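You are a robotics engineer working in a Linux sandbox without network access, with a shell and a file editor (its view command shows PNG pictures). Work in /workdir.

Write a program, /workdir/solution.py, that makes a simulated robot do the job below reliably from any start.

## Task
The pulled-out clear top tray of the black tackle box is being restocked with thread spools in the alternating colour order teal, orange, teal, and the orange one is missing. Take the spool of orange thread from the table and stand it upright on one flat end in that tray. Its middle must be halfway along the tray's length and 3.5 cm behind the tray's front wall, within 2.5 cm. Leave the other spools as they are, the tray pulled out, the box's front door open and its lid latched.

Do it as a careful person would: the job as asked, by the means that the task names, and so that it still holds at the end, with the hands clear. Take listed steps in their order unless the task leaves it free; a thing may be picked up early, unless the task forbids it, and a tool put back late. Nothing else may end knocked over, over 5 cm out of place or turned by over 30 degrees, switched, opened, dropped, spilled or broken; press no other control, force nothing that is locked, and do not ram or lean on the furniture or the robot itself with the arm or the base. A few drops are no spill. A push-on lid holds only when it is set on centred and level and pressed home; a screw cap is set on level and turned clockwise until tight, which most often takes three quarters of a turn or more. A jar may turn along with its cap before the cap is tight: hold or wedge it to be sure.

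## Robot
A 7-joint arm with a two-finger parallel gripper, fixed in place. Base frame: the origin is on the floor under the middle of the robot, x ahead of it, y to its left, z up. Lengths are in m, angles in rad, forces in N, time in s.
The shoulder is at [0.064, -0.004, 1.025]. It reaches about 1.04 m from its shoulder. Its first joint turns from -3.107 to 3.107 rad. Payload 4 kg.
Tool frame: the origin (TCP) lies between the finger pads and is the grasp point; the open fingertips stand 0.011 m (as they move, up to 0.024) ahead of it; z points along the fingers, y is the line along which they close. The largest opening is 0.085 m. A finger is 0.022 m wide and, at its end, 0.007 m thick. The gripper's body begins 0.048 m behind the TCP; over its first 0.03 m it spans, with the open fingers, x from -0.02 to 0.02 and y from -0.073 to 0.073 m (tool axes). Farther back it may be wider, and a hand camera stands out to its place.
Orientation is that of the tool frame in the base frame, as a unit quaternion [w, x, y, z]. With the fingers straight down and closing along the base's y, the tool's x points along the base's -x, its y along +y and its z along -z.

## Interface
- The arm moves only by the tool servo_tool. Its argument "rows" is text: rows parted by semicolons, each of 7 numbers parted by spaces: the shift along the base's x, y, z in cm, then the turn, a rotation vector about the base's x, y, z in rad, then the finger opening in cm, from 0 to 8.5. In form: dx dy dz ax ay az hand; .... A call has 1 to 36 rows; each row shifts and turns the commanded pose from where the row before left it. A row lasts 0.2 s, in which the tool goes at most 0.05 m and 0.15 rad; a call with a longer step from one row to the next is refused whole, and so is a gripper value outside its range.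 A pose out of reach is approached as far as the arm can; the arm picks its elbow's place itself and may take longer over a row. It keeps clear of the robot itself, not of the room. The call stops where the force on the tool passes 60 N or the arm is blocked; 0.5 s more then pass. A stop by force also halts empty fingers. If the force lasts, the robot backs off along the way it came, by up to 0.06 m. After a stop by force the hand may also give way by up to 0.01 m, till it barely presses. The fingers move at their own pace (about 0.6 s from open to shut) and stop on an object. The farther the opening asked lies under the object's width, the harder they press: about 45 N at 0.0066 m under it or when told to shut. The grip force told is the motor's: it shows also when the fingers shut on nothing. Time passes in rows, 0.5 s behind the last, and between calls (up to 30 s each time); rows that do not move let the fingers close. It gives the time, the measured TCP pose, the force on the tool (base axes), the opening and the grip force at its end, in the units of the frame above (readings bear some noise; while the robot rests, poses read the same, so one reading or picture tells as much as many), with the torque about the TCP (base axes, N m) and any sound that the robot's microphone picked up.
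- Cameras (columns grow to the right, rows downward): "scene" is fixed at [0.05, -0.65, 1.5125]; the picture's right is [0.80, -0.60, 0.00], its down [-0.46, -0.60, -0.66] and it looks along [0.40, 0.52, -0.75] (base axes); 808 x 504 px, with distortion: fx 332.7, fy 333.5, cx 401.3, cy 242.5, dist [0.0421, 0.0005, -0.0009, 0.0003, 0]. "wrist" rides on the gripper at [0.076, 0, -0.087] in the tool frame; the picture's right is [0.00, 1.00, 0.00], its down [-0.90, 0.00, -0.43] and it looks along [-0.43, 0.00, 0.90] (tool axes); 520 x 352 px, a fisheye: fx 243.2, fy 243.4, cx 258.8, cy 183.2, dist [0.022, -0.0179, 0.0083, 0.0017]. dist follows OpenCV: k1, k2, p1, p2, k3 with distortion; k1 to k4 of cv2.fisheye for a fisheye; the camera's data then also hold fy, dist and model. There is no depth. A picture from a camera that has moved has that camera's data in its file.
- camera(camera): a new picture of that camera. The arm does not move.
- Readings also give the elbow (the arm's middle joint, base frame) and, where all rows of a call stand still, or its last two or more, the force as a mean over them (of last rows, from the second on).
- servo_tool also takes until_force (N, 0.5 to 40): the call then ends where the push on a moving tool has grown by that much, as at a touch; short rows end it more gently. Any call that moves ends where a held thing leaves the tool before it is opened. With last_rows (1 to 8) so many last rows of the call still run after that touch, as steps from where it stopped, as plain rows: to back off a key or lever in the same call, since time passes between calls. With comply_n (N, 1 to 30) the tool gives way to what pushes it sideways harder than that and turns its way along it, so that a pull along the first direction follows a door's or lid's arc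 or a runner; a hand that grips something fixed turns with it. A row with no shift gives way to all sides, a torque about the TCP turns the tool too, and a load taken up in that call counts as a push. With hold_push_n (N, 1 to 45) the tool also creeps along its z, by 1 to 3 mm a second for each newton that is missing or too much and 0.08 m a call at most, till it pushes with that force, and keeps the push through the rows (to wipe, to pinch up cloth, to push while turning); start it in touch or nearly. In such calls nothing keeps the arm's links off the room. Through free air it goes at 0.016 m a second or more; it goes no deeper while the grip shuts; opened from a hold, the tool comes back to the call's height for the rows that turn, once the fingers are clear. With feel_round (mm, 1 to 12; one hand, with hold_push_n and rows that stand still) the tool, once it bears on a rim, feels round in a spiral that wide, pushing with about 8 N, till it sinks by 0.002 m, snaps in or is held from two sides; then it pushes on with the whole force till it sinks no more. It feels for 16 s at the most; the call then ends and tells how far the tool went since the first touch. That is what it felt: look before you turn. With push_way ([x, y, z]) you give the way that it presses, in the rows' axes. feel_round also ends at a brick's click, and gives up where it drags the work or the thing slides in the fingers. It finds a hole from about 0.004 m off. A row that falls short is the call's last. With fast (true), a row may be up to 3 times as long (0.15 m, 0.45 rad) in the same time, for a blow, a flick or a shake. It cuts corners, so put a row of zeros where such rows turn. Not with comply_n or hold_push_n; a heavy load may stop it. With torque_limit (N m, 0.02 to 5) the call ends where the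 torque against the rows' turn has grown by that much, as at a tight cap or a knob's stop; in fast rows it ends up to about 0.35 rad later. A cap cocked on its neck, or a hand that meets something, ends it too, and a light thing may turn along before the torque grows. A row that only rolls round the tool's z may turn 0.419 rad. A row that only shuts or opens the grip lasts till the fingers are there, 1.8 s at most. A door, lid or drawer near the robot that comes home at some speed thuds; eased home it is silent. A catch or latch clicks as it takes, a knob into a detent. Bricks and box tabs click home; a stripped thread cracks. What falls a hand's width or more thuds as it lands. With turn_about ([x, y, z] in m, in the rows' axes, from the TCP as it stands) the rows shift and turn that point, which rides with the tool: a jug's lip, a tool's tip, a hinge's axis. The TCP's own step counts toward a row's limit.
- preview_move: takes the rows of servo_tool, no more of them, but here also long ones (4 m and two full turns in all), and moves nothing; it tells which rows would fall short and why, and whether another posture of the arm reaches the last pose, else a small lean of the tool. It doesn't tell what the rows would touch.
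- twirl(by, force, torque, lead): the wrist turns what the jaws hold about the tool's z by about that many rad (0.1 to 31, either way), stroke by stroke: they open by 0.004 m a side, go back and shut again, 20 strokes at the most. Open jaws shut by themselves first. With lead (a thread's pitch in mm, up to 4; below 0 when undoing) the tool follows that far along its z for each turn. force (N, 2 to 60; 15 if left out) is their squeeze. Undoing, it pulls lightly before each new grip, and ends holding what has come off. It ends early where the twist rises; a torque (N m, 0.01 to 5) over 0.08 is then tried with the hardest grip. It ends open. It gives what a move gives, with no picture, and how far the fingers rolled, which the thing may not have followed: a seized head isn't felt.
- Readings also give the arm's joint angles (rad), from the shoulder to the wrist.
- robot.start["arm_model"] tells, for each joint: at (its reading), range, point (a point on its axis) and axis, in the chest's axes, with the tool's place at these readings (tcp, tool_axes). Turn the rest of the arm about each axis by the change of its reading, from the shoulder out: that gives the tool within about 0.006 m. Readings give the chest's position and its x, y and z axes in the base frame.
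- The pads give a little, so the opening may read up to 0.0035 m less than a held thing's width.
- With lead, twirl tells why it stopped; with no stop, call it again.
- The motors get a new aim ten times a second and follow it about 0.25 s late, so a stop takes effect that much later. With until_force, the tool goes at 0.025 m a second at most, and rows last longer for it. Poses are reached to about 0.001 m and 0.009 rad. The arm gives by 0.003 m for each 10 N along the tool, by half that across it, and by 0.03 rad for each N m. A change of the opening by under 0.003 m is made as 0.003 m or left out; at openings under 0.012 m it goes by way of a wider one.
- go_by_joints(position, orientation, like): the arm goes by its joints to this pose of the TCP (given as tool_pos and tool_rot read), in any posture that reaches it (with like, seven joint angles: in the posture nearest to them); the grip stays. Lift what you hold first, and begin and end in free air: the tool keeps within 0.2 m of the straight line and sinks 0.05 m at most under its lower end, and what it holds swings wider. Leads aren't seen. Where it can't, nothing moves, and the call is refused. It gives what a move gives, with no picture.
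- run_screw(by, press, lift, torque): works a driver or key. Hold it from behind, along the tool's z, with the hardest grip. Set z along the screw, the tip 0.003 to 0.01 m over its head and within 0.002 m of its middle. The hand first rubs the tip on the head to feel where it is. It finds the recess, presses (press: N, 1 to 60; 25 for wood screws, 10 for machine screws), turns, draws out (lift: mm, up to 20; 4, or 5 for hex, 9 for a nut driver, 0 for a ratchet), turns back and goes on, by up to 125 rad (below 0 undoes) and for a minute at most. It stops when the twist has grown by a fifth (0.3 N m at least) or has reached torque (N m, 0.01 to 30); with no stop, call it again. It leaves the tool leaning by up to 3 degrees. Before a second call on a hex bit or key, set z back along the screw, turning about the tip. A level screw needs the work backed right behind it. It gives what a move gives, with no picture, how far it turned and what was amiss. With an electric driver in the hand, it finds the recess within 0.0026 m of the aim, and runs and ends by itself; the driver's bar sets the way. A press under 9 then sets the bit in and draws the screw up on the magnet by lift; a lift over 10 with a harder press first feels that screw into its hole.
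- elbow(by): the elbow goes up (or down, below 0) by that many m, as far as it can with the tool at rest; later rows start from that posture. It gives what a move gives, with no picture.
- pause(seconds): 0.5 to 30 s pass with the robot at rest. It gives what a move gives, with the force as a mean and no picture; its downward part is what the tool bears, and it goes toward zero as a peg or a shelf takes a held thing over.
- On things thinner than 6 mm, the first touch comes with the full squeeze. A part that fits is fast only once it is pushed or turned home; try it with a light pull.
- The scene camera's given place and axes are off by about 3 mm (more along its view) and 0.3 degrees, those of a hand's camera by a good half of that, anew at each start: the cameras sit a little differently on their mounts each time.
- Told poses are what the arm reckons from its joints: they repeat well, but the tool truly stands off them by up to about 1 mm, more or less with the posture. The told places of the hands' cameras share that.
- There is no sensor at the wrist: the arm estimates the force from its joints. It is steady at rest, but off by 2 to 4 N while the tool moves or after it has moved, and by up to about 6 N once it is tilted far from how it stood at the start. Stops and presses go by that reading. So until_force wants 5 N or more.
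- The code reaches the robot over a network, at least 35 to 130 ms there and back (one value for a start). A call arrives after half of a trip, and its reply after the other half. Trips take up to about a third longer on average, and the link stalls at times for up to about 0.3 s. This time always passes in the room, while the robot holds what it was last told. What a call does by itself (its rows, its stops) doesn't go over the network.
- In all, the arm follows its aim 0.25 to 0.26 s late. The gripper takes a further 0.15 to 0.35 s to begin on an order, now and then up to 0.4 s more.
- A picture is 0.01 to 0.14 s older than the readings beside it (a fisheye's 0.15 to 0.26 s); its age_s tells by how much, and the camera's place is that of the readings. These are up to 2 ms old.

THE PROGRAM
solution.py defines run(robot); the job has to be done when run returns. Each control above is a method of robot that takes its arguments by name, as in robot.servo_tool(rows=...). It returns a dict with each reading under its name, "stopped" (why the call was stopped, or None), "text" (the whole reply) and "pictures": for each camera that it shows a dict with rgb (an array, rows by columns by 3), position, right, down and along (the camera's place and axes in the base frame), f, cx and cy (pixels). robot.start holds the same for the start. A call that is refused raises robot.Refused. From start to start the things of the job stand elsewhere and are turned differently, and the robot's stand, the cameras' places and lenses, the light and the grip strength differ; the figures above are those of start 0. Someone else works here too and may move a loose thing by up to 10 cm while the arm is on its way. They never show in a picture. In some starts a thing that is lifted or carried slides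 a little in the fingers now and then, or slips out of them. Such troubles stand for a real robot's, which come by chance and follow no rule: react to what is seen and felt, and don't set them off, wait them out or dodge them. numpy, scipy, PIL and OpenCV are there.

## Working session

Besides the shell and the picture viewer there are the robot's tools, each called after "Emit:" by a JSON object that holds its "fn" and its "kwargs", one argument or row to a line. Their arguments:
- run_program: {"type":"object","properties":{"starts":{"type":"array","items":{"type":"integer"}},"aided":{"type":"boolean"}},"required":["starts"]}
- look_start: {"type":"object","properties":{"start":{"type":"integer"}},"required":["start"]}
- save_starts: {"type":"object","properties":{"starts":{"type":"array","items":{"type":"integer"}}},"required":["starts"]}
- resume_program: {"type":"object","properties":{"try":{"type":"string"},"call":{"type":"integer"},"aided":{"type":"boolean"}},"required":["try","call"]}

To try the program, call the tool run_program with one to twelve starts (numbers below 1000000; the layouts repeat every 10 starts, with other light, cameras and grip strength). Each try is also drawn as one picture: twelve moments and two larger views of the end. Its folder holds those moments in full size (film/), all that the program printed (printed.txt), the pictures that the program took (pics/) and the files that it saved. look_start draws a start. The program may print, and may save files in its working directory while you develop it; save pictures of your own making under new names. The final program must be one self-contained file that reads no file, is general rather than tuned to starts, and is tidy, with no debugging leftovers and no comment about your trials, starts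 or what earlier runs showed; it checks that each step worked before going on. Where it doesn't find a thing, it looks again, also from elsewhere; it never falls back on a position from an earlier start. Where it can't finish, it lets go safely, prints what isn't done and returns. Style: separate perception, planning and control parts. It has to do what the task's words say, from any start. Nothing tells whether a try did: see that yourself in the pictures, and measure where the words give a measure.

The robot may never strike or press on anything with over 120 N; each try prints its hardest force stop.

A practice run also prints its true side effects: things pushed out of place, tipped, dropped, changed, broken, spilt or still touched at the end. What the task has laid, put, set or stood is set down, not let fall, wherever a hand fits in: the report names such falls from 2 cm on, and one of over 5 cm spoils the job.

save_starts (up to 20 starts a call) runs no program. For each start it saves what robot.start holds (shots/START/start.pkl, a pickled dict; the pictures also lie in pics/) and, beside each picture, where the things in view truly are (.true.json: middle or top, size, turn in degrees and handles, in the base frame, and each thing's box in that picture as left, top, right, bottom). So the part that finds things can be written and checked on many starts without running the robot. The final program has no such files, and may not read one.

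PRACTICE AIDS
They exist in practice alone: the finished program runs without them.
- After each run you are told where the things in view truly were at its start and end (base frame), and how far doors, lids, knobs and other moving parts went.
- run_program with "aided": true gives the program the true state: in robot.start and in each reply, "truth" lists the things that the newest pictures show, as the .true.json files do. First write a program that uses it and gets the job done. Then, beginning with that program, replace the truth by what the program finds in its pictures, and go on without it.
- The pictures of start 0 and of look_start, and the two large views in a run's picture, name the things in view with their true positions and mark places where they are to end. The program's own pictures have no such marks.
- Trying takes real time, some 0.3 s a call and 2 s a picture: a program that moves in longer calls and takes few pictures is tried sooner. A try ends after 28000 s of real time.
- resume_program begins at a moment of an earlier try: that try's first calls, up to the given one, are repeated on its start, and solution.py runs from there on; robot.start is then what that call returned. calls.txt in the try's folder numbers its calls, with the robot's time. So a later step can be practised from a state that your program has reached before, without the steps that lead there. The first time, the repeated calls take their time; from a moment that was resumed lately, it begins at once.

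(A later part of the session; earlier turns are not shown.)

```bash
cd /workdir && awk '/DROP 2/{f=1} /DROP 3/{f=0} f' runs/015_start3/trace.txt | grep -E "^(====|inspect|grasp|set_grip \[0.0\]|held_spool|feel|release|.*RAISED)" | cut -c1-170 | head -50; grep -h shows_outline runs/015_*/trace.txt | cut -c1-26 | sort | uniq -c; grep -h "^unfold" runs/015_*/trace.txt runs/014_*/trace.txt | cut -c1-220
```

```text
=========== DROP 2
inspect [[0.6327, -0.017, 0.7696]] -> S([0.6352, -0.0153, 0.7717] ax[1.0, 0.04, 0.0] t90 m0.94)  1.0s
grasp  -> [P([0.626, -0.016, 0.787] h2 l33) o0.062, [P([0.597, -0.017, 0.832] h2 l33)]]  1.3s
feel_towards [P([0.625, -0.016, 0.787] h2 l33), 0.005] -> False @P([0.625, -0.015, 0.786] h2 l33) t=276.4 F=[-1.6, -0.3, 0.9] o=0.0624 q=[0.4, 0.8, 0.7, 2.0, 1.1, -0.6, 1
set_grip [0.0] -> None @P([0.625, -0.016, 0.786] h2 l33) t=278.5 F=[-1.6, -0.5, 0.7] o=0.032 q=[0.4, 0.8, 0.7, 2.0, 1.1, -0.6, 1.9] 0.0s
held_spool  -> S([-0.0002, -0.0, 0.0171] ax[-0.84, -0.0, 0.54] t57 m0.00)  0.0s
release_in_tray  -> None  0.0s
release_on_table  -> [P([0.56, 0.051, 0.781] h-150 l-50), [P([0.625, -0.016, 0.831] h2 l33), P([0.625, -0.016, 0.881] h2 l33), P([0.56, 0.051, 0.881] h-150 l-50), P([0.56
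move RAISED the spool slipped out of the fingers
inspect [[0.4994, 0.0718, 0.7688]] -> S([0.5027, 0.0712, 0.7709] ax[-0.79, 0.62, 0.0] t90 m0.95)  1.7s
grasp  -> [P([0.496, 0.077, 0.786] h-38 l33) o0.062, [P([0.473, 0.095, 0.831] h-38 l33)]]  2.0s
feel_towards [P([0.494, 0.08, 0.786] h-38 l33), 0.005] -> False @P([0.496, 0.08, 0.786] h-38 l33) t=314.3 F=[-0.5, 2.4, 0.9] o=0.0621 q=[1.3, 1.1, 1.3, 2.2, 1.7, -0.5, 0.
set_grip [0.0] -> None @P([0.496, 0.08, 0.786] h-38 l33) t=316.3 F=[-0.5, 2.2, 0.9] o=0.032 q=[1.3, 1.1, 1.3, 2.2, 1.7, -0.5, 0.1] 0.0s
held_spool  -> S([0.0011, -0.0, 0.0167] ax[0.84, 0.0, -0.54] t57 m0.00)  0.0s
release_in_tray  -> None  0.0s
release_on_table  -> [P([0.559, 0.051, 0.78] h-150 l-50), [P([0.495, 0.08, 0.83] h-38 l33), P([0.495, 0.08, 0.88] h-38 l33), P([0.559, 0.051, 0.88] h-150 l-50), P([0.559,
move RAISED the spool slipped out of the fingers
inspect [[0.4084, 0.1078, 0.7695]] -> S([0.4063, 0.1102, 0.7716] ax[-0.86, 0.51, 0.0] t90 m0.95)  1.6s
grasp  -> [P([0.406, 0.11, 0.787] h-30 l20) o0.062, [P([0.392, 0.119, 0.832] h-30 l20)]]  2.3s
feel_towards [P([0.406, 0.112, 0.787] h-30 l20), 0.005] -> False @P([0.406, 0.112, 0.786] h-30 l20) t=355.5 F=[-0.2, 0.9, 0.6] o=0.0621 q=[1.4, 1.0, 1.3, 2.3, 1.7, -0.7, 
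set_grip [0.0] -> None @P([0.406, 0.112, 0.787] h-30 l20) t=357.6 F=[0.1, 0.8, 0.4] o=0.0328 q=[1.4, 1.0, 1.3, 2.3, 1.7, -0.7, 0.3] 0.0s
held_spool  -> S([0.0038, -0.0006, 0.0137] ax[0.94, -0.0, -0.34] t70 m0.00)  0.1s
release_in_tray  -> None  0.0s
release_on_table  -> [P([0.56, 0.051, 0.778] h-150 l-50), [P([0.406, 0.112, 0.832] h-30 l20), P([0.406, 0.112, 0.832] h-30 l20), P([0.56, 0.051, 0.832] h-150 l-50), P([0.
move RAISED the spool slipped out of the fingers
inspect [[0.6212, 0.0826, 0.7686]] -> S([0.6234, 0.0829, 0.7709] ax[0.93, -0.37, 0.0] t90 m0.94)  1.0s
grasp  -> [P([0.615, 0.086, 0.786] h-22 l33) o0.062, [P([0.588, 0.097, 0.831] h-22 l33)]]  1.2s
feel_towards [P([0.613, 0.088, 0.786] h-22 l33), 0.005] -> False @P([0.613, 0.088, 0.784] h-22 l33) t=397.0 F=[0.0, 0.9, 0.2] o=0.0624 q=[1.0, 1.0, 1.0, 2.0, 1.6, -0.4, 0
set_grip [0.0] -> None @P([0.613, 0.088, 0.785] h-22 l33) t=399.1 F=[0.2, 0.9, 0.4] o=0.0316 q=[1.0, 1.0, 1.0, 2.0, 1.6, -0.4, 0.6] 0.0s
held_spool  -> S([-0.0001, 0.0, 0.0164] ax[-0.84, 0.0, 0.54] t57 m0.00)  0.0s
release_in_tray  -> None  0.0s
release_on_table  -> [P([0.56, 0.051, 0.78] h-150 l-50), [P([0.614, 0.088, 0.829] h-22 l33), P([0.614, 0.088, 0.879] h-22 l33), P([0.56, 0.051, 0.879] h-150 l-50), P([0.5
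feel_towards [P([0.56, 0.051, 0.768] h-150 l-50), 0.002] -> True @P([0.561, 0.052, 0.784] h-150 l-51) t=415.4 F=[-0.5, 0.4, 0.6] o=0.0304 q=[0.4, 1.2, 1.0, 2.4, 0.9, -1.6
inspect [[0.5718, 0.058, 0.7738]] -> S([0.5681, 0.0567, 0.7681] ax[0.0, 0.0, 1.0] t0 m0.90)  1.3s
grasp  -> [P([0.561, 0.056, 0.786] h7 l25) o0.062, [P([0.541, 0.053, 0.831] h7 l25)]]  1.4s
feel_towards [P([0.56, 0.055, 0.786] h7 l25), 0.005] -> False @P([0.561, 0.054, 0.786] h7 l25) t=443.0 F=[-0.6, -0.4, 1.7] o=0.0624 q=[0.6, 0.8, 0.8, 2.1, 1.4, -0.5, 1.6]
set_grip [0.0] -> None @P([0.561, 0.054, 0.786] h7 l25) t=444.8 F=[-0.6, -0.4, 1.8] o=0.032 q=[0.6, 0.8, 0.8, 2.1, 1.4, -0.5, 1.6] 0.0s
held_spool  -> S([0.0022, -0.0009, 0.0187] ax[-0.42, 0.0, -0.91] t25 m0.00)  0.1s
release_in_tray  -> P([0.763, 0.027, 0.897] h7 l25)  0.0s
held_spool  -> S([0.0026, -0.0007, 0.0189] ax[-0.42, 0.0, -0.91] t25 m0.00)  0.1s
release_in_tray  -> P([0.763, 0.027, 0.898] h7 l25)  0.0s
held_spool  -> S([0.0024, -0.001, 0.0188] ax[-0.42, 0.0, -0.91] t25 m0.00)  0.1s
release_in_tray  -> P([0.763, 0.028, 0.897] h7 l25)  0.0s
feel_towards [P([0.763, 0.028, 0.885] h7 l25), 0.002] -> True @P([0.764, 0.028, 0.896] h7 l25) t=455.9 F=[-0.5, -0.3, 0.7] o=0.032 q=[0.5, 0.9, 1.0, 1.3, 2.1, -1.0, 0.8] 
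inspect [[0.77, 0.0283, 0.8783]] -> S([0.7717, 0.027, 0.8786] ax[0.0, 0.0, 1.0] t0 m0.94)  1.3s
inspect [[0.7717, 0.027, 0.8786]] -> S([0.7716, 0.027, 0.8782] ax[0.0, 0.0, 1.0] t0 m0.91)  1.1s
grasp  -> [P([0.765, 0.026, 0.896] h7 l25) o0.062, [P([0.744, 0.024, 0.941] h7 l25)]]  0.6s
feel_towards [P([0.765, 0.026, 0.896] h7 l25), 0.005] -> False @P([0.765, 0.026, 0.896] h7 l25) t=487.3 F=[-0.6, 0.1, 0.0] o=0.0624 q=[0.5, 0.9, 1.0, 1.3, 2.1, -1.0, 0.8]
set_grip [0.0] -> None @P([0.765, 0.026, 0.896] h7 l25) t=488.8 F=[-0.6, 0.1, 0.2] o=0.032 q=[0.5, 0.9, 1.0, 1.3, 2.0, -1.0, 0.8] 0.0s
     14 shows_outline  -> True  0.
unfold [P([0.4, 0.0, 1.12] h0 l20)] -> None @P([0.4, 0.0, 1.119] h0 l20) t=17.1 F=[0.1, 2.1, -2.0] o=0.0851 q=[-1.4, 0.6, -2.2, 1.8, -2.4, -1.4, -0.8] 0.0s
unfold [P([0.4, 0.0, 1.12] h0 l20)] -> None @P([0.4, 0.0, 1.119] h0 l20) t=15.8 F=[1.3, 0.8, 1.3] o=0.0852 q=[1.5, 0.6, 2.4, 1.9, -0.7, 1.4, -2.3] 0.0s
unfold [P([0.4, -0.0, 1.12] h0 l20)] -> None @P([0.4, 0.0, 1.12] h-0 l20) t=14.7 F=[0.0, -0.2, 1.1] o=0.0852 q=[1.6, 0.5, 2.3, 1.9, 2.5, -1.4, 0.8] 0.0s
unfold [P([0.4, 0.0, 1.12] h0 l20)] -> None @P([0.4, -0.0, 1.12] h-0 l20) t=15.6 F=[0.7, -0.2, -0.5] o=0.0852 q=[1.6, 0.5, 2.3, 1.9, 2.5, -1.4, 0.8] 0.0s
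unfold [P([0.4, -0.0, 1.12] h0 l20)] -> None @P([0.4, -0.0, 1.12] h-0 l20) t=14.2 F=[2.4, -0.2, 0.8] o=0.0851 q=[1.6, 0.5, 2.3, 1.9, 2.5, -1.4, 0.8] 0.0s
unfold [P([0.4, 0.0, 1.12] h0 l20)] -> None @P([0.4, 0.0, 1.12] h0 l20) t=19.6 F=[-0.8, 1.6, -0.1] o=0.0853 q=[1.6, 0.5, 2.3, 1.9, 2.5, -1.4, 0.8] 0.0s
unfold [P([0.4, 0.0, 1.12] h0 l20)] -> None @P([0.4, -0.0, 1.12] h-0 l20) t=17.7 F=[0.0, -0.1, -2.8] o=0.0851 q=[1.6, 0.5, 2.3, 1.9, 2.5, -1.4, 0.8] 0.0s
```

```bash
cd /workdir && wc -l core.py && sed -n 1,420p core.py
```

```text
1249 core.py
"""Stand the orange thread spool in the pulled-out top tray of the tackle box.

The tray and the spool are found by fitting their known shapes to colour maps of the pictures.
The hand leans away from the box, so that its body stays clear of the lid's latch. The spool is
looked at again before every step; a spool that was moved or fell is found and taken anew, and
one that lies on its side is first stood up on the table.
"""
from contextlib import suppress
from dataclasses import dataclass, replace
from functools import cached_property
from itertools import islice, product

import cv2
import numpy as np
from scipy.optimize import differential_evolution, least_squares
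from scipy.spatial.transform import Rotation

UP = np.array([0.0, 0.0, 1.0])
DEG = np.pi / 180

# The spool: two white flanges with the thread between them.
FLANGE_RADIUS = 0.0157
THREAD_RADIUS = 0.0137
SPOOL_HALF_HEIGHT = 0.013
THREAD_HALF_HEIGHT = 0.0113

# The tray's frame starts in the middle of its floor: u into the box, v along the tray, w up.
TRAY_FRONT = -0.077
TRAY_WALL = 0.003
TRAY_HALF_LENGTH = 0.168
TRAY_RIM = 0.030
TRAY_OVER_TABLE = 0.110
DOOR_OUTLINE = ((0.02, -0.16), (-0.104, -0.091), (-0.14, -0.042), (-0.14, 0.042), (-0.104, 0.091), (0.02, 0.16))
GOAL_BEHIND_WALL = 0.035
GOAL_TOLERANCE = 0.015

# The hand.
WIDE_OPEN = 0.085
GRASP_OPENING = 0.062
RELEASE_OPENING = 0.052
SHUT = 0.0
PAD_HALF_WIDTH = 0.011
HAND_CAMERA = np.array([0.076, 0.0, -0.087])
WORK_LEAN = 25 * DEG
LEAN_RANGE = (-50 * DEG, 45 * DEG)

# Joint angles with the elbow to one side; the first two leave the last joint farthest from its limits.
POSTURES = ([1.3, 0.55, 2.0, 2.1, 2.35, -1.1, 0.95], [-1.3, 0.55, -2.0, 2.1, -2.35, -1.1, -0.95],
            [1.3, 0.55, 2.0, 2.1, -0.8, 1.1, -2.2], [-1.3, 0.55, -2.0, 2.1, 0.8, 1.1, 2.2])

# Room that the hand keeps.
TRAVEL_MARGIN = 0.012
CLUTTER_HEIGHT = 0.03
CARRY_HEIGHT = 0.045
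FINGERTIP_HEIGHT = 0.005

# Lengths of one 0.2 s row of motion.
FREE_STEP = 0.035
CARRY_STEP = 0.02
TOUCH_STEP = 0.002

ATTEMPTS = 10


class Trouble(Exception):
    """A step did not work; the job looks again and starts over."""


# ======================================================================================
# Geometry
# ======================================================================================

def unit(vector):
    return vector / np.linalg.norm(vector, axis=-1, keepdims=True)


def level(heading):
    """The horizontal unit vector of a heading."""
    return np.array([np.cos(heading), np.sin(heading), 0.0])


def heading_of(vector):
    return float(np.arctan2(vector[1], vector[0]))


def wrapped(angle):
    return (angle + np.pi) % (2 * np.pi) - np.pi


def ramp(values, zero_at, one_at):
    return np.clip((values - zero_at) / (one_at - zero_at), 0, 1)


def lattice(xs, ys, zs):
    return np.array(list(product(xs, ys, zs)), float)


def rings(centre, radii):
    """Points on level circles around a centre."""
    return centre + np.array([radius * level(heading) for radius in radii for heading in np.arange(0, 360, 15) * DEG])


@dataclass(frozen=True, eq=False)
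class Pose:
    """A pose of the tool whose fingers close along a level line.

    With a positive lean the fingers point from straight down towards the heading.
    """
    position: np.ndarray
    heading: float
    lean: float

    @cached_property
    def axes(self):
        return Rotation.from_euler("ZY", [self.heading, np.pi - self.lean]).as_matrix()

    @property
    def eye(self):
        return self.position + self.axes @ HAND_CAMERA

    def shifted(self, shift):
        return replace(self, position=self.position + shift)

    def at_height(self, height):
        return self.shifted((height - self.position[2]) * UP)

    def drawn_back(self, rise):
        """The pose that lies `rise` higher, backwards along the fingers."""
        return self.shifted(-self.axes[:, 2] * rise / np.cos(self.lean))

    def steps_to(self, other, length, angle):
        """Evenly spaced poses up to `other`, at most `length` and `angle` apart."""
        shift = other.position - self.position
        turn, tilt = other.heading - self.heading, other.lean - self.lean
        count = max(1, int(np.ceil(max(np.linalg.norm(shift) / length, np.hypot(turn, tilt) / angle))))
        return [Pose(self.position + t * shift, self.heading + t * turn, self.lean + t * tilt)
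                for t in np.arange(1, count + 1) / count]

    def steps_through(self, stops, length, angle):
        return [pose for start, end in zip([self, *stops], stops) for pose in start.steps_to(end, length, angle)]


@dataclass(frozen=True, eq=False)
class Boxes:
    """A set of oriented boxes."""
    centres: np.ndarray
    halves: np.ndarray
    axes: np.ndarray

    @staticmethod
    def spanning(spans):
        """Boxes from rows of (x0, x1, y0, y1, z0, z1)."""
        spans = np.array(spans, float).reshape(-1, 3, 2)
        halves = np.abs(spans[..., 1] - spans[..., 0]) / 2
        return Boxes(spans.mean(axis=2), halves, np.tile(np.eye(3), (len(spans), 1, 1)))

    @staticmethod
    def bars(corners, height, radius):
        """Level bars that join a chain of (x, y) corners."""
        corners = np.array([(*corner, height) for corner in corners])
        ways = np.diff(corners, axis=0)
        halves = np.array([(np.linalg.norm(way) / 2, radius, radius) for way in ways])
        axes = Rotation.from_euler("Z", [[heading_of(way)] for way in ways]).as_matrix()
        return Boxes(corners[:-1] + ways / 2, halves, axes)

    def __add__(self, other):
        return Boxes(np.vstack([self.centres, other.centres]), np.vstack([self.halves, other.halves]),
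                     np.vstack([self.axes, other.axes]))

    def placed(self, frame):
        return Boxes(frame.position + self.centres @ frame.axes.T, self.halves, frame.axes @ self.axes)

    @property
    def lowest(self):
        return (self.centres[:, 2] - (np.abs(self.axes[:, 2]) * self.halves).sum(axis=1)).min()

    def grown(self, margin):
        return replace(self, halves=self.halves + margin)

    def points(self):
        """Points spread over the boxes."""
        local = lattice(*[(-1, 0, 1)] * 3) * self.halves[:, None]
        return (self.centres[:, None] + local @ self.axes.swapaxes(1, 2)).reshape(-1, 3)

    def gap(self, other):
        """The least gap to another set along the separating axes; negative where they overlap."""
        mine, theirs = np.broadcast_arrays(self.axes.swapaxes(1, 2)[:, None], other.axes.swapaxes(1, 2)[None])
        crossed = np.cross(mine[:, :, :, None], theirs[:, :, None]).reshape(*mine.shape[:2], 9, 3)
        normals = np.concatenate([mine, theirs, crossed], axis=2)
        lengths = np.linalg.norm(normals, axis=-1)
        offsets = other.centres[None] - self.centres[:, None]
        gaps = (np.abs(normals @ offsets[..., None])
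                - np.abs(normals @ mine.swapaxes(2, 3)) @ self.halves[:, None, :, None]
                - np.abs(normals @ theirs.swapaxes(2, 3)) @ other.halves[None, :, :, None])[..., 0]
        return np.where(lengths > 1e-4, gaps / np.maximum(lengths, 1e-4), -np.inf).max(axis=2).min()

    def hide(self, eye, points):
        """For each point, whether a box lies between it and the eye."""
        hidden = np.zeros(len(points), bool)
        for centre, half, axes in zip(self.centres, self.halves, self.axes):
            start, way = (eye - centre) @ axes, (points - eye) @ axes + 1e-12
            first, second = (-half - start) / way, (half - start) / way
            enters, leaves = np.minimum(first, second).max(axis=1), np.maximum(first, second).min(axis=1)
            hidden |= (enters < leaves) & (enters > 0) & (enters < 1)
        return hidden


def fingertip_reach(opening):
    """How far the fingertips stand ahead of the TCP; the fingers swing on an arc."""
    return np.sqrt(0.057 ** 2 - (opening / 2 - 0.005) ** 2) - 0.0325


def gripper_boxes(opening):
    """The fingers and the palm in the tool frame."""
    tip, inner = fingertip_reach(opening), opening / 2
    spans = [(-0.04, 0.04, -0.04, 0.04, -0.14, -0.08), (-0.02, 0.02, -0.04, 0.04, -0.08, -0.05)]
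    for side in (-1, 1):
        spans += [(-PAD_HALF_WIDTH, PAD_HALF_WIDTH, side * inner, side * (inner + 0.008), tip - 0.038, tip),
                  (-0.014, 0.014, side * inner, side * (inner + 0.02), tip - 0.05, tip - 0.033),
                  (-0.02, 0.02, side * (inner - 0.006), side * (inner + 0.03), tip - 0.062, tip - 0.045),
                  (-0.02, 0.02, side * inner / 2, side * 0.073, -0.1, tip - 0.062)]
    return Boxes.spanning(spans)


def hand_boxes(opening):
    """The gripper with its camera, the block opposite the camera, and the wrist."""
    return gripper_boxes(opening) + Boxes.spanning([(0.04, 0.095, -0.015, 0.015, -0.115, -0.082),
                                                    (-0.059, -0.038, -0.018, 0.018, -0.12, -0.078),
                                                    (0.04, 0.085, -0.047, 0.047, -0.175, -0.14),
                                                    (-0.045, 0.045, -0.045, 0.045, -0.35, -0.14)])


@dataclass(frozen=True, eq=False)
class Spool:
    """A spool's middle and axis, and how well they match the pictures (0 to 1)."""
    centre: np.ndarray
    axis: np.ndarray
    match: float = 0.0

    @property
    def tilt(self):
        return float(np.arccos(min(1.0, abs(self.axis[2]))))

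    @property
    def bottom(self):
        return self.centre[2] - SPOOL_HALF_HEIGHT * np.cos(self.tilt) - FLANGE_RADIUS * np.sin(self.tilt)

    @property
    def boxes(self):
        axes = Rotation.align_vectors([self.axis], [UP])[0].as_matrix()
        return Boxes(self.centre[None], np.array([[FLANGE_RADIUS, FLANGE_RADIUS, SPOOL_HALF_HEIGHT]]), axes[None])

    def placed(self, frame):
        return Spool(frame.position + frame.axes @ self.centre, frame.axes @ self.axis, self.match)

    def seen_from(self, frame):
        return Spool((self.centre - frame.position) @ frame.axes, self.axis @ frame.axes, self.match)

    @property
    def foot(self):
        return np.array([*self.centre[:2], self.bottom])

    def is_end_on(self, eye):
        """Whether a flange hides nearly all of the thread from an eye."""
        return abs(unit(eye - self.centre) @ self.axis) > np.cos(24 * DEG)


@dataclass(frozen=True, eq=False)
class Tray:
    """The top tray's frame, and how well it matches the pictures (0 to 1)."""
    position: np.ndarray
    heading: float
    match: float = 0.0

    @cached_property
    def axes(self):
        return Rotation.from_euler("Z", self.heading).as_matrix()

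    def point(self, u, v, w):
        return self.position + self.axes @ np.array([u, v, w])

    def local(self, point):
        return (point - self.position) @ self.axes

    def is_under(self, point):
        u, v, w = self.local(point)
        return TRAY_FRONT < u < -TRAY_FRONT and abs(v) < TRAY_HALF_LENGTH and w > 0

    @property
    def goal(self):
        """Where the middle of the spool's foot belongs."""
        return self.point(TRAY_FRONT + TRAY_WALL + GOAL_BEHIND_WALL, 0, 0)

    def is_near(self, point):
        u, v, _ = self.local(point)
        return -0.55 < u < 0.05 and abs(v) < 0.3

    def hides(self, eye, centre):
        """Whether the tray or the box hides the side of a spool from an eye."""
        side = centre + THREAD_RADIUS * level(heading_of(eye - centre)) + 0.003 * UP
        return self.screens.hide(eye, side[None])[0]

    def has_at_goal(self, spool):
        miss = spool.foot - self.goal
        return spool.tilt < 20 * DEG and np.hypot(*miss[:2]) < GOAL_TOLERANCE and abs(miss[2]) < 0.012

    @property
    def table_height(self):
        return self.position[2] - TRAY_OVER_TABLE

    @cached_property
    def walls(self):
        """The tray's walls and handle, and the tackle box with its lid and latch."""
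        half, front = TRAY_HALF_LENGTH, TRAY_FRONT
        return Boxes.spanning([(front, front + TRAY_WALL, -half, half, -TRAY_WALL, TRAY_RIM),
                               (front, -front, -half, -half + TRAY_WALL, -TRAY_WALL, TRAY_RIM),
                               (front, -front, half - TRAY_WALL, half, -TRAY_WALL, TRAY_RIM),
                               (front - 0.01, front, -0.025, 0.025, 0.012, 0.026),
                               (0.027, 0.23, -0.195, 0.195, -TRAY_OVER_TABLE, 0.2),
                               (0.013, 0.23, -0.205, 0.205, 0.115, 0.145),
                               (0.002, 0.03, -0.03, 0.03, 0.085, 0.148)]).placed(self)

    @cached_property
    def solids(self):
        """The walls together with the tray's floor."""
        floor = (TRAY_FRONT, -TRAY_FRONT, -TRAY_HALF_LENGTH, TRAY_HALF_LENGTH, -TRAY_WALL, 0)
        return self.walls + Boxes.spanning([floor]).placed(self)

    @cached_property
    def door(self):
        """The frame and the pane of the open door, which lies just over the table."""
        pane = Boxes.spanning([(-0.1, 0.027, -0.1, 0.1, -0.1, -0.096)])
        return (Boxes.bars(DOOR_OUTLINE, height=-0.098, radius=0.005) + pane).placed(self)

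    @cached_property
    def screens(self):
        """What may hide a spool from a camera."""
        return self.solids.grown(0.004)


# ======================================================================================
# Perception
# ======================================================================================

def colour_cast(rgb):
    """The gains of red, green and blue that tint the commonest pale colour of a picture."""
    pixels = np.asarray(rgb, np.float32)[::2, ::2].reshape(-1, 3)
    pixels = pixels[(pixels.max(axis=1) > 60) & (pixels.max(axis=1) < 245)]
    cast = np.ones(3, np.float32)
    for palest in (0.3, 0.2, 0.12):
        balanced = pixels / cast
        pale = pixels[balanced.min(axis=1) > (1 - palest) * balanced.max(axis=1)]
        pale = pale[pale[:, 0] > 0.95 * pale[:, 2]]
        if len(pale) > 200:
            cast = np.median(pale / pale.mean(axis=1, keepdims=True), axis=0)
    return cast


class View:
    """A picture with its camera, the boxes that block its sight, and its colour maps."""

    def __init__(self, picture, cast, blockers):
        self.blockers = blockers
        self.position = np.array(picture["position"], float)
        self.axes = np.array([picture["right"], picture["down"], picture["along"]], float).T
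        self.focal = np.array([picture["f"], picture["fy"]], float)
        self.middle = np.array([picture["cx"], picture["cy"]], float)
        self.dist = np.array(picture["dist"], float)
        self.fisheye = picture["model"] == "fisheye"
        self.raw = cv2.GaussianBlur(np.asarray(picture["rgb"], np.float32), (0, 0), 0.6)
        self.colour = self.raw / cast + 1e-3
        self.size = np.array(self.raw.shape[1::-1])

    def project(self, points):
        local = (points - self.position) @ self.axes
        off_axis = np.hypot(local[..., 0], local[..., 1]) + 1e-12
        angle = np.arctan2(off_axis, local[..., 2])
        if self.fisheye:
            angle = np.minimum(angle, 1.5)
            radius = angle * np.polyval([*self.dist[::-1], 1], angle ** 2)
        else:
            radius = np.tan(np.minimum(angle, 1.2))
            radius = radius * np.polyval([*self.dist[[4, 1, 0]], 1], radius ** 2)
        return self.middle + self.focal * local[..., :2] * (radius / off_axis)[..., None]

    def rays(self, pixels):
        plane = ((np.asarray(pixels, float) - self.middle) / self.focal).reshape(-1, 1, 2)
        undistort = cv2.fisheye.undistortPoints if self.fisheye else cv2.undistortPoints
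        plane = undistort(plane, np.eye(3), self.dist).reshape(-1, 2)
        return unit(np.column_stack([plane, np.ones(len(plane))]) @ self.axes.T)

    def at_height(self, pixel, height):
        """The point of that height which shows at a pixel, or None."""
        ray = self.rays([pixel])[0]
        distance = (height - self.position[2]) / min(ray[2], -1e-6)
        return self.position + distance * ray if 0 < distance < 2 else None

    def shows(self, points):
        pixels = self.project(points)
        inside = np.all((pixels > 1) & (pixels < self.size - 2), axis=1)
        inside &= unit(points - self.position) @ self.axes[:, 2] > np.cos(1.0)
        return inside & ~self.blockers.hide(self.position, points)

    def sample(self, image, points):
        """The values of a map at a table of points."""
        return cv2.remap(image, self.project(points).astype(np.float32), None, cv2.INTER_LINEAR)

    @cached_property
    def in_sight(self):
        """1 where a pixel shows the room, 0 where it shows a blocker or lies outside the lens."""
        columns, rows = (np.arange(1.5, side, 4) for side in self.size)
        pixels = np.stack(np.meshgrid(columns, rows), axis=-1)
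        shown = self.shows(self.position + 2 * self.rays(pixels)).reshape(pixels.shape[:2]).astype(np.float32)
        return cv2.resize(cv2.erode(shown, np.ones((3, 3), np.uint8)), self.raw.shape[1::-1])

    @cached_property
    def tones(self):
        return np.log(self.colour + 20)

    @cached_property
```

```bash
cd /workdir && sed -n 420,860p core.py
```

```text
    @cached_property
    def dark(self):
        return ramp(self.colour.max(axis=2), 75, 50)

    @cached_property
    def pale(self):
        brightest = self.colour.max(axis=2)
        return ramp(self.colour.min(axis=2) / brightest, 0.58, 0.74) * ramp(brightest, 20, 40)

    @cached_property
    def orange(self):
        """How much of each pixel is orange thread."""
        red, green, blue = cv2.split(self.colour)
        chroma = np.maximum(red - blue, 1e-3)
        hue = (green - blue) / chroma
        chroma = chroma * ramp(hue, 0.04, 0.14) * ramp(hue, 0.58, 0.48)
        near = np.ones((7, 7), np.uint8)
        peak = cv2.dilate(chroma, near)
        vivid = ramp(cv2.dilate(chroma / np.maximum(red, 40), near), 0.2, 0.32) * ramp(peak, 14, 24)
        return vivid * ramp(chroma / np.maximum(peak, 1), 0.2, 0.7)

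    @cached_property
    def cold_thread(self):
        """How much each pixel looks like the teal or purple thread of the other spools."""
        red, green, blue = cv2.split(self.colour)
        hue = (green - red) / np.maximum(blue - red, 1)
        vivid = ramp(self.colour.min(axis=2) / self.colour.max(axis=2), 0.84, 0.72)
        return vivid * ramp(blue - red, 4, 12) * ramp(abs(hue - 0.45), 0.25, 0.4)

    @cached_property
    def frosted(self):
        """How much each pixel looks like the tray's bluish clear plastic."""
        red, green, blue = cv2.split(cv2.GaussianBlur(self.colour, (0, 0), 0.6))
        tint = (blue - red) / blue
        unclipped = ramp(self.raw.max(axis=2), 253, 248)
        return ramp(tint, 0.04, 0.11) * ramp(tint, 0.38, 0.3) * ramp(green, 60, 85) * unclipped \
            * ramp((green - red) / blue, -0.02, 0.02)


def blobs(image, least_area):
    """The area and the middle pixel of each patch of a colour map, the largest first."""
    count, _, stats, middles = cv2.connectedComponentsWithStats((image > 0.5).astype(np.uint8))
    found = [(stats[i, cv2.CC_STAT_AREA], middles[i]) for i in range(1, count)]
    return sorted((blob for blob in found if blob[0] >= least_area), key=lambda blob: -blob[0])


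def tray_outline():
    """Points on the outline of the tray as seen from its front, and their outward directions."""
    half = TRAY_HALF_LENGTH
    rows = [(TRAY_FRONT, v, -TRAY_WALL, -0.7, 0, -0.7) for v in np.linspace(-0.95 * half, 0.95 * half, 24)]
    for side in (-1, 1):
        rows += [(TRAY_FRONT, side * half, w, 0, side * 1.3, 0) for w in np.linspace(0.003, TRAY_RIM - 0.005, 5)]
        rows += [(u, side * half, TRAY_RIM, 0, side * 0.8, 0.6) for u in np.linspace(TRAY_FRONT + 0.006, 0, 8)]
    return np.hsplit(np.array(rows), 2)


class TrayMatch:
    """Rates rows of (x, y, z, heading) by how well a tray there explains a view, from 0 to 1."""

    OUTLINE, OUTWARD = tray_outline()
    INSIDE = lattice(np.linspace(-0.07, 0.01, 4), np.linspace(-0.145, 0.145, 9), [0.01])
    BOX_FRONT = lattice([0.027], np.linspace(-0.15, 0.15, 7), [0.05, 0.075, 0.1])
    AROUND = np.vstack([lattice([-0.095], np.linspace(-0.15, 0.15, 9), [-0.015]),
                        lattice([-0.06, -0.03, 0], [-0.19, 0.19], [0.03])])

    def __init__(self, view):
        self.view = view

    @staticmethod
    def points(poses, local):
        return poses[:, None, :3] + local @ Rotation.from_euler("Z", poses[:, 3:]).as_matrix().swapaxes(1, 2)

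    def mean(self, values, points):
        """The mean over the points in sight; a pose with few of them gets less."""
        shown = self.view.sample(self.view.in_sight, points)
        return (values * shown).sum(axis=1) / np.maximum(shown.sum(axis=1), 0.7 * shown.shape[1])

    def share(self, image, poses, local):
        points = self.points(poses, local)
        return self.mean(self.view.sample(image, points), points)

    def areas(self, poses):
        """Clear plastic inside the outline and none around it, with the black box behind."""
        return self.share(self.view.frosted, poses, self.INSIDE) * self.share(self.view.dark, poses, self.BOX_FRONT) \
            * (1 - self.share(self.view.frosted, poses, self.AROUND))

    def edges(self, poses, margin):
        """A change of colour across the outline."""
        inner, outer = (self.points(poses, self.OUTLINE + sign * margin * self.OUTWARD) for sign in (-1, 1))
        step = np.linalg.norm(self.view.sample(self.view.tones, inner) - self.view.sample(self.view.tones, outer), axis=-1)
        return self.mean(step / (step + 0.12) * self.view.sample(self.view.in_sight, inner), outer)

    def __call__(self, poses):
        return (self.areas(poses) + self.edges(poses, 0.005) + self.edges(poses, 0.002)) / 3


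def fit_tray(views, guess, slack):
    """The tray within `slack` metres of a guess that explains all views best."""
    matches = [TrayMatch(view) for view in views]
    middle, span = np.array([*guess.position, guess.heading]), slack * np.array([1, 1, 1, 4])
    best = differential_evolution(lambda poses: -np.mean([match(poses.T) for match in matches], axis=0),
                                  np.column_stack([middle - span, middle + span]), x0=middle, popsize=25, maxiter=70,
                                  tol=2e-3, seed=0, polish=False, vectorized=True, updating="deferred")
    return Tray(best.x[:3], best.x[3], -best.fun)


def find_tray(view):
    """The best match of the tray anywhere in a view, or None."""
    found = []
    for _, pixel in blobs(cv2.erode(view.frosted, np.ones((5, 5), np.uint8)), 150)[:5]:
        middles = [view.at_height(pixel, height) for height in np.arange(0.5, view.position[2] - 0.08, 0.015)]
        poses = np.array([[*(middle + du * level(heading) + dv * level(heading + np.pi / 2)), heading]
                          for middle in middles if middle is not None
                          for heading in heading_of(middle - view.position) + np.arange(-50, 51, 10) * DEG
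                          for du, dv in product((0, 0.02, 0.04), np.arange(-0.06, 0.061, 0.03))]).reshape(-1, 4)
        if len(poses):
            ratings = TrayMatch(view).areas(poses)
            best = poses[np.argmax(ratings)]
            found.append(Tray(best[:3], best[3], ratings.max()))
    guess = max(found, key=lambda tray: tray.match, default=None)
    return fit_tray([view], guess, 0.08) if guess and guess.match > 0.4 else None


def shows_outline(view, tray):
    """Whether a view shows the tray's outline within a few millimetres of where it is taken to be."""
    shifts = np.linspace(-0.006, 0.006, 5)
    poses = np.array([[*position, tray.heading] for position in tray.position + lattice(shifts, shifts, [0])])
    return TrayMatch(view).edges(poses, 0.004).max() > 0.66


class Patch:
    """The unhidden pixels of a view around a point, to compare a spool with."""

    def __init__(self, view, point, screens):
        self.eye = view.position
        distance = np.linalg.norm(point - self.eye)
        radius = 0.034 * view.focal[0] / distance / (1 if view.fisheye else unit(point - self.eye) @ view.axes[:, 2])
        stride = max(1, int(radius / 22))
        offsets = np.array(list(product(np.arange(-radius, radius, stride), repeat=2)))
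        pixels = np.round(view.project(point) + offsets[np.hypot(*offsets.T) < radius]).astype(int)
        pixels = pixels[np.all((pixels >= 0) & (pixels < view.size), axis=1)]
        rays = view.rays(pixels) if len(pixels) else np.zeros((0, 3))
        fronts = self.eye + rays * (distance - FLANGE_RADIUS)
        shown = view.shows(fronts) & ~screens.hide(self.eye, fronts)
        columns, rows = pixels[shown].T
        self.rays, self.seen, self.pale = rays[shown], view.orange[rows, columns], view.pale[rows, columns]
        self.pixel_size = distance / view.focal[0]

    def thread_depth(self, centre, axis):
        """How far each ray lies inside the visible band of thread, in m; negative outside."""
        offset = self.eye - centre
        along = self.rays @ axis
        slant = np.sqrt(np.maximum(1 - along ** 2, 1e-4))
        nearest = -(self.rays @ offset - along * (offset @ axis)) / slant ** 2
        miss = np.abs(self.rays @ np.cross(axis, offset)) / slant
        depth = THREAD_RADIUS - miss
        for radius in (FLANGE_RADIUS, THREAD_RADIUS):
            entry = nearest - np.sqrt(np.maximum(radius ** 2 - miss ** 2, 0)) / slant
            depth = np.minimum(depth, (THREAD_HALF_HEIGHT - np.abs(offset @ axis + entry * along)) * slant)
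        return depth

    def misfit(self, centre, axis, blur):
        return 0.5 + 0.5 * np.tanh(self.thread_depth(centre, axis) / (blur + self.pixel_size)) - self.seen

    def flange_paleness(self, spool):
        """How much of the flange that faces the eye is white."""
        facing = spool.axis * np.sign((self.eye - spool.centre) @ spool.axis)
        offset = self.eye - spool.centre - SPOOL_HALF_HEIGHT * facing
        along = np.minimum(self.rays @ facing, -1e-3)
        radii = np.linalg.norm(offset - self.rays * (offset @ facing / along)[:, None], axis=1)
        on_flange = (radii - FLANGE_RADIUS) * along > self.pixel_size
        return (self.pale[on_flange].sum() + 1) / (on_flange.sum() + 1)

    def match(self, spool):
        """The overlap of the expected and the seen thread as a share of their union, given a white flange."""
        depth = self.thread_depth(spool.centre, spool.axis)
        expected = ramp(depth, -self.pixel_size, self.pixel_size)
        seen = self.seen * (depth > -0.012)
        overlap = np.minimum(expected, seen).sum() / max(np.maximum(expected, seen).sum(), 1)
        return overlap * ramp(self.flange_paleness(spool), 0.2, 0.75)


def fit_spool(views, guess, screens, axes=None, slack=(0.05, 0.05, 0.01)):
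    """The spool near `guess` that fits all views best; `slack` is how uncertain the guess is."""
    patches = [Patch(view, guess, screens) for view in views]
    weights = [1 / np.sqrt(max(patch.seen.sum(), 5)) for patch in patches]
    if axes is None:
        axes = [UP] + [level(heading) for heading in np.arange(0, 180, 45) * DEG]

    def misfit(state, blur):
        parts = [weight * patch.misfit(state[:3], unit(state[3:]), blur) for patch, weight in zip(patches, weights)]
        return np.concatenate([*parts, 0.03 * (state[:3] - guess) / slack, 0.03 * (state[3:] - first_axis)])

    fits = []
    for first_axis in axes:
        state = np.array([*guess, *first_axis])
        for blur in (0.002, 0.0):
            fit = least_squares(misfit, state, args=(blur,), x_scale=[0.01] * 3 + [0.5] * 3, ftol=1e-3, max_nfev=20)
            state = fit.x
        fits.append((fit.cost, Spool(state[:3], unit(state[3:]))))
    spool = min(fits, key=lambda fit: fit[0])[1]
    return replace(spool, match=min(patch.match(spool) for patch in patches))


def likelihood(spool):
    """A spool at rest stands or lies; a fit in between is less to be trusted."""
    return spool.match - 0.3 * np.sin(2 * spool.tilt) ** 2


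def thread_places(view, thread, floor):
    """Where spools on a floor of that height would have their middles, to show as the patches of a colour map."""
    for area, pixel in blobs(thread, 8):
        front = view.at_height(pixel, floor + SPOOL_HALF_HEIGHT)
        if front is not None and 0.4e-4 < area * (np.linalg.norm(front - view.position) / view.focal[0]) ** 2 < 16e-4:
            yield front + 0.009 * level(heading_of(front - view.position))


def spool_sightings(view, tray):
    """Spools on the table or in the tray that explain the orange patches of one view, the best first."""
    places = [*thread_places(view, view.orange, tray.table_height),
              *filter(tray.is_under, thread_places(view, view.orange, tray.position[2]))]
    found = [fit_spool([view], place, tray.screens, slack=(0.05, 0.05, 0.001)) for place in places
             if 0.3 < np.hypot(*place[:2]) < 1.0 and not tray.solids.hide(view.position, (place + 0.01 * UP)[None])[0]]
    return sorted((spool for spool in found if spool.match > 0.45), key=likelihood, reverse=True)


def rated_places(sightings_by_view, tray):
    """Ratings and places worth a close look, the best first: those near the tray, or seen twice."""
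    rated = []
    for sightings in sightings_by_view:
        others = [spool.centre for other in sightings_by_view if other is not sightings for spool in other]
        for spool in sightings:
            seen_twice = any(np.linalg.norm(spool.centre - other) < 0.02 for other in others)
            if likelihood(spool) > (0.45 if tray.is_near(spool.centre) else 0.7 if seen_twice else 1):
                rated.append((likelihood(spool) + 0.2 * seen_twice, spool.centre))
    return sorted(rated, key=lambda entry: -entry[0])


def drift(view, spool, tray, least_match=0.6):
    """How far a resting spool has shifted according to one view; infinite if it is gone."""
    if spool.is_end_on(view.position) or tray.hides(view.position, spool.centre):
        return np.zeros(3)
    seen = fit_spool([view], spool.centre, tray.screens, axes=[spool.axis], slack=(0.05, 0.05, 0.001))
    still_there = seen.match > least_match and abs(seen.axis @ spool.axis) > np.cos(25 * DEG)
    return (seen.centre - spool.centre) * [1, 1, 0] if still_there else np.full(3, np.inf)


def resting_spool(views, guess, tray):
    """The spool near `guess` that all views show in the same place, or None."""
    spool = fit_spool(views, guess, tray.screens, slack=(0.05, 0.05, 0.02))
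    if not 10 * DEG < spool.tilt < 80 * DEG:
        spool = replace(spool, axis=UP if spool.tilt < 45 * DEG else level(heading_of(spool.axis)))
    sunk = (tray.position[2] if tray.is_under(spool.centre) else tray.table_height) - spool.bottom
    fit = fit_spool(views, spool.centre + max(sunk, 0) * UP, tray.screens, axes=[spool.axis], slack=(0.05, 0.05, 0.0002))
    spool = replace(spool, centre=fit.centre)
    agreed = all(np.linalg.norm(drift(view, spool, tray, least_match=0.72)) < 0.007 for view in views)
    return spool if agreed and fit.match > 0.5 else None


def held_spool(view, pose, expected, tray):
    """The spool in the tool frame as one view shows it, which tells nothing of its distance; or None."""
    guess = expected.placed(pose)
    if guess.is_end_on(view.position):
        return expected
    seen = fit_spool([view], guess.centre, tray.screens, axes=[guess.axis, pose.axes[:, 1]], slack=(0.01, 0.01, 0.01))
    sight, shift = unit(guess.centre - view.position), seen.centre - guess.centre
    turned = abs(seen.axis @ guess.axis) < np.cos(8 * DEG)
    spool = Spool(guess.centre + shift - (shift @ sight) * sight, seen.axis if turned else guess.axis)
    return spool.seen_from(pose) if seen.match > 0.55 else None


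class Ground:
    """What the views of a resting spool tell about other things around it."""

    def __init__(self, views, spool):
        self.views, self.spool = views, spool
        around = rings(spool.foot, (0.03, 0.045, 0.06))
        self.bare = [np.median(self.tones(view, around), axis=0) for view in views]

    @cached_property
    def neighbours(self):
        """The spools of other colours that stand close by."""
        places = [place for view in self.views for place in thread_places(view, view.cold_thread, self.spool.bottom)]
        return [Spool(place, UP) for place in places if np.linalg.norm(place - self.spool.centre) < 0.1]

    def tones(self, view, points):
        shown = view.shows(points) & ~self.spool.boxes.grown(0.003).hide(view.position, points)
        return view.sample(view.tones, points[None])[0][shown]

    def clutter(self, points):
        """The share of the places under the points where something else than the bare support shows."""
        places = np.column_stack([points[:, :2], np.full(len(points), self.spool.bottom + 0.008)])
        steps = np.vstack([self.tones(view, places) - bare for view, bare in zip(self.views, self.bare)])
        beyond_shade = steps - 0.4 * steps.mean(axis=1, keepdims=True)
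        return ramp(np.linalg.norm(beyond_shade, axis=1), 0.25, 0.5).mean() if len(steps) else 1.0

    def clutter_under(self, boxes):
        points = boxes.grown(0.005).points()
        return self.clutter(points[points[:, 2] < self.spool.bottom + CLUTTER_HEIGHT])


# ======================================================================================
# Planning
# ======================================================================================

@dataclass(frozen=True, eq=False)
class Grasp:
    pose: Pose
    opening: float

    @property
    def stand_off(self):
        return self.pose.drawn_back(CARRY_HEIGHT)

    @property
    def swept(self):
        """The room that the hand takes as it comes in and closes."""
        coming = (hand_boxes(self.opening).placed(pose) for pose in self.stand_off.steps_to(self.pose, 0.02, 1))
        return sum(coming, gripper_boxes(2 * FLANGE_RADIUS).placed(self.pose))

    def is_like(self, other):
        return np.linalg.norm(self.pose.position - other.pose.position) < 0.025 \
            and abs(self.pose.heading - other.pose.heading) < 25 * DEG


def loaded_hand(held):
    """The hand with a spool that is given in the tool frame."""
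    return hand_boxes(2 * FLANGE_RADIUS) + held.boxes


def settled_in_jaws(held):
    """Closing jaws bring a spool to their middle and square it up, by its ends or by its side."""
    kept = np.array([0, 1, 0] if abs(held.axis[1]) > 0.7 else [1, 0, 1])
    return Spool(held.centre * [1, 0, 1], unit(held.axis * kept))


def righting_lean(held):
    """The lean at which a held spool comes nearest to upright."""
    return wrapped(2 * np.arctan2(held.axis[0], held.axis[2])) / 2


def grasp_pose(spool, heading, lean, beyond):
    """Fingers that point at the spool, or `beyond` it, as deep as the support allows."""
    aim = Pose(spool.foot + (FLANGE_RADIUS + 0.001) * UP + beyond * level(heading), heading, lean)
    return aim.drawn_back(spool.bottom + FINGERTIP_HEIGHT - gripper_boxes(2 * FLANGE_RADIUS).placed(aim).lowest)


def grasp_effort(spool, pose):
    """How far a grasp is from one with which the spool can go straight into the tray."""
    held = spool.seen_from(pose)
    lean, skew = righting_lean(held), np.arcsin(min(1.0, abs(held.axis[1])))
    if skew > 45 * DEG:
        return 2.0 + np.sin(2 * skew) + abs(pose.lean - WORK_LEAN)
    tilt_left = abs(lean - np.clip(lean, *LEAN_RANGE))
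    return 3 * np.sin(2 * skew) + 3 * max(tilt_left - 8 * DEG, 0) + 0.7 * abs(pose.lean - WORK_LEAN)


def release_pose(held, foot, heading, lean):
    """The pose in which the held spool, or else a fingertip, comes to rest on a point."""
    pose = Pose(np.zeros(3), heading, lean)
    spool = held.placed(pose)
    return pose.shifted(foot - [*spool.centre[:2], min(spool.bottom, gripper_boxes(2 * FLANGE_RADIUS).placed(pose).lowest)])


class Planner:
    """Chooses poses and routes that are in reach and keep clear of the tackle box and the table.

    `turn` is the direction, +1 or -1, in which the hand can turn farther in the arm's posture.
    """

    def __init__(self, tray, turn, can_reach):
        self.tray, self.turn, self.can_reach = tray, turn, can_reach
        self.forward = level(tray.heading)

    def headings(self, first=0.0):
        """Headings in the hand's range, in steps of 15 degrees from `first`."""
        return wrapped(24 * first) / 24 + self.turn * np.arange(-120, 196, 15) * DEG

    def awkwardness(self, pose):
        """How far the hand is from pointing away from the robot, towards the tray."""
        return abs(wrapped(pose.heading - self.tray.heading - np.pi * (pose.lean < 0)))

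    def gap(self, boxes, pose):
        return boxes.placed(pose).gap(self.tray.solids)

    def clearances(self, boxes, pose):
        return np.array([self.gap(boxes, pose), boxes.placed(pose).lowest - self.tray.table_height - CLUTTER_HEIGHT])

    def is_hemmed_in(self, boxes, pose):
        """Whether the hand is close to something, or down between the tray's walls."""
        in_tray = self.tray.is_under(pose.position) and boxes.placed(pose).lowest < self.tray.position[2] + TRAY_RIM
        return in_tray or self.clearances(boxes, pose).min() < 0.008

    def detours(self, start, end):
        """Lists of stops: the straight way, then ways that pass higher and farther from the box."""
        yield [end]
        for rise, nearest in product((0.0, 0.05, 0.1), (np.inf, -0.14, -0.22)):
            first, last = (pose.shifted(min(0, nearest - self.tray.local(pose.position)[0]) * self.forward)
                           for pose in (start, end))
            height = max(start.position[2], end.position[2]) + rise
            yield [first, first.at_height(height), last.at_height(height), last, end]

    def route(self, start, end, boxes, then=()):
        """The stops on a clear way to `end`, from where the poses `then` are in reach too; or None."""
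        needed = np.minimum(self.clearances(boxes, start), self.clearances(boxes, end)).clip(max=TRAVEL_MARGIN) - 0.002
        clear = (stops for stops in self.detours(start, end)
                 if all((self.clearances(boxes, pose) > needed).all() for pose in start.steps_through(stops, 0.015, 0.1)))
        return next((stops for stops in islice(clear, 4) if self.can_reach([*stops, *then])), None)

    def tray_lookouts(self):
        """A far and a near pose from which the whole tray shows."""
        return [Pose(self.tray.goal - back * self.forward + rise * UP, self.tray.heading, lean)
                for back, rise, lean in ((0.17, 0.19, 30 * DEG), (0.08, 0.14, 20 * DEG))]

    def wall_lookouts(self, point):
        """Poses to either side of a point that hold the camera over the tray, behind its front wall."""
        middle, heading = self.tray.local(point)[1], self.tray.heading + self.turn * np.pi
        return [Pose(self.tray.point(-0.09, middle + aside, 0.075), heading, -25 * DEG) for aside in (0.12, -0.12)]

    def search_lookouts(self):
        """Poses that show the table before the tray, under it and to either side, and the tray's inside."""
        return [Pose(self.tray.point(u, v, w), self.tray.heading + swing * DEG, lean * DEG)
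                for u, v, w, swing, lean in ((-0.4, 0, 0.22, 0, 15), (-0.32, 0, 0.02, 0, 30),
                                             (-0.3, -0.1, 0.18, -30, 10), (-0.3, 0.1, 0.18, 30, 10))
                ] + self.wall_lookouts(self.tray.goal)

    def close_lookouts(self, point):
        """Poses round a point and near it, the handiest first."""
        headings = self.tray.heading + np.array([-25, 25, 0, -55, 55, -85, 85]) * DEG
        offsets = ((0.03, 0.09), (0.02, 0.125), (0.06, 0.08), (0.1, 0.07), (0.15, 0.06))
        poses = [Pose(point - back * level(heading) - away * self.forward + rise * UP, heading, 10 * DEG)
                 for heading, away, (back, rise) in product(headings, (0, 0.03), offsets)]
        if self.tray.is_under(point):
            return [pose for pose in poses if self.awkwardness(pose) < 60 * DEG] + self.wall_lookouts(point)
        return poses

    def close_look(self, start, point, views):
        """The route to a pose that shows a spool at a point from another side than the views do, or None."""
        boxes = hand_boxes(WIDE_OPEN)
        for pose in self.close_lookouts(point):
            parallaxes = [wrapped(heading_of(pose.eye - point) - heading_of(view.position - point)) for view in views]
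```

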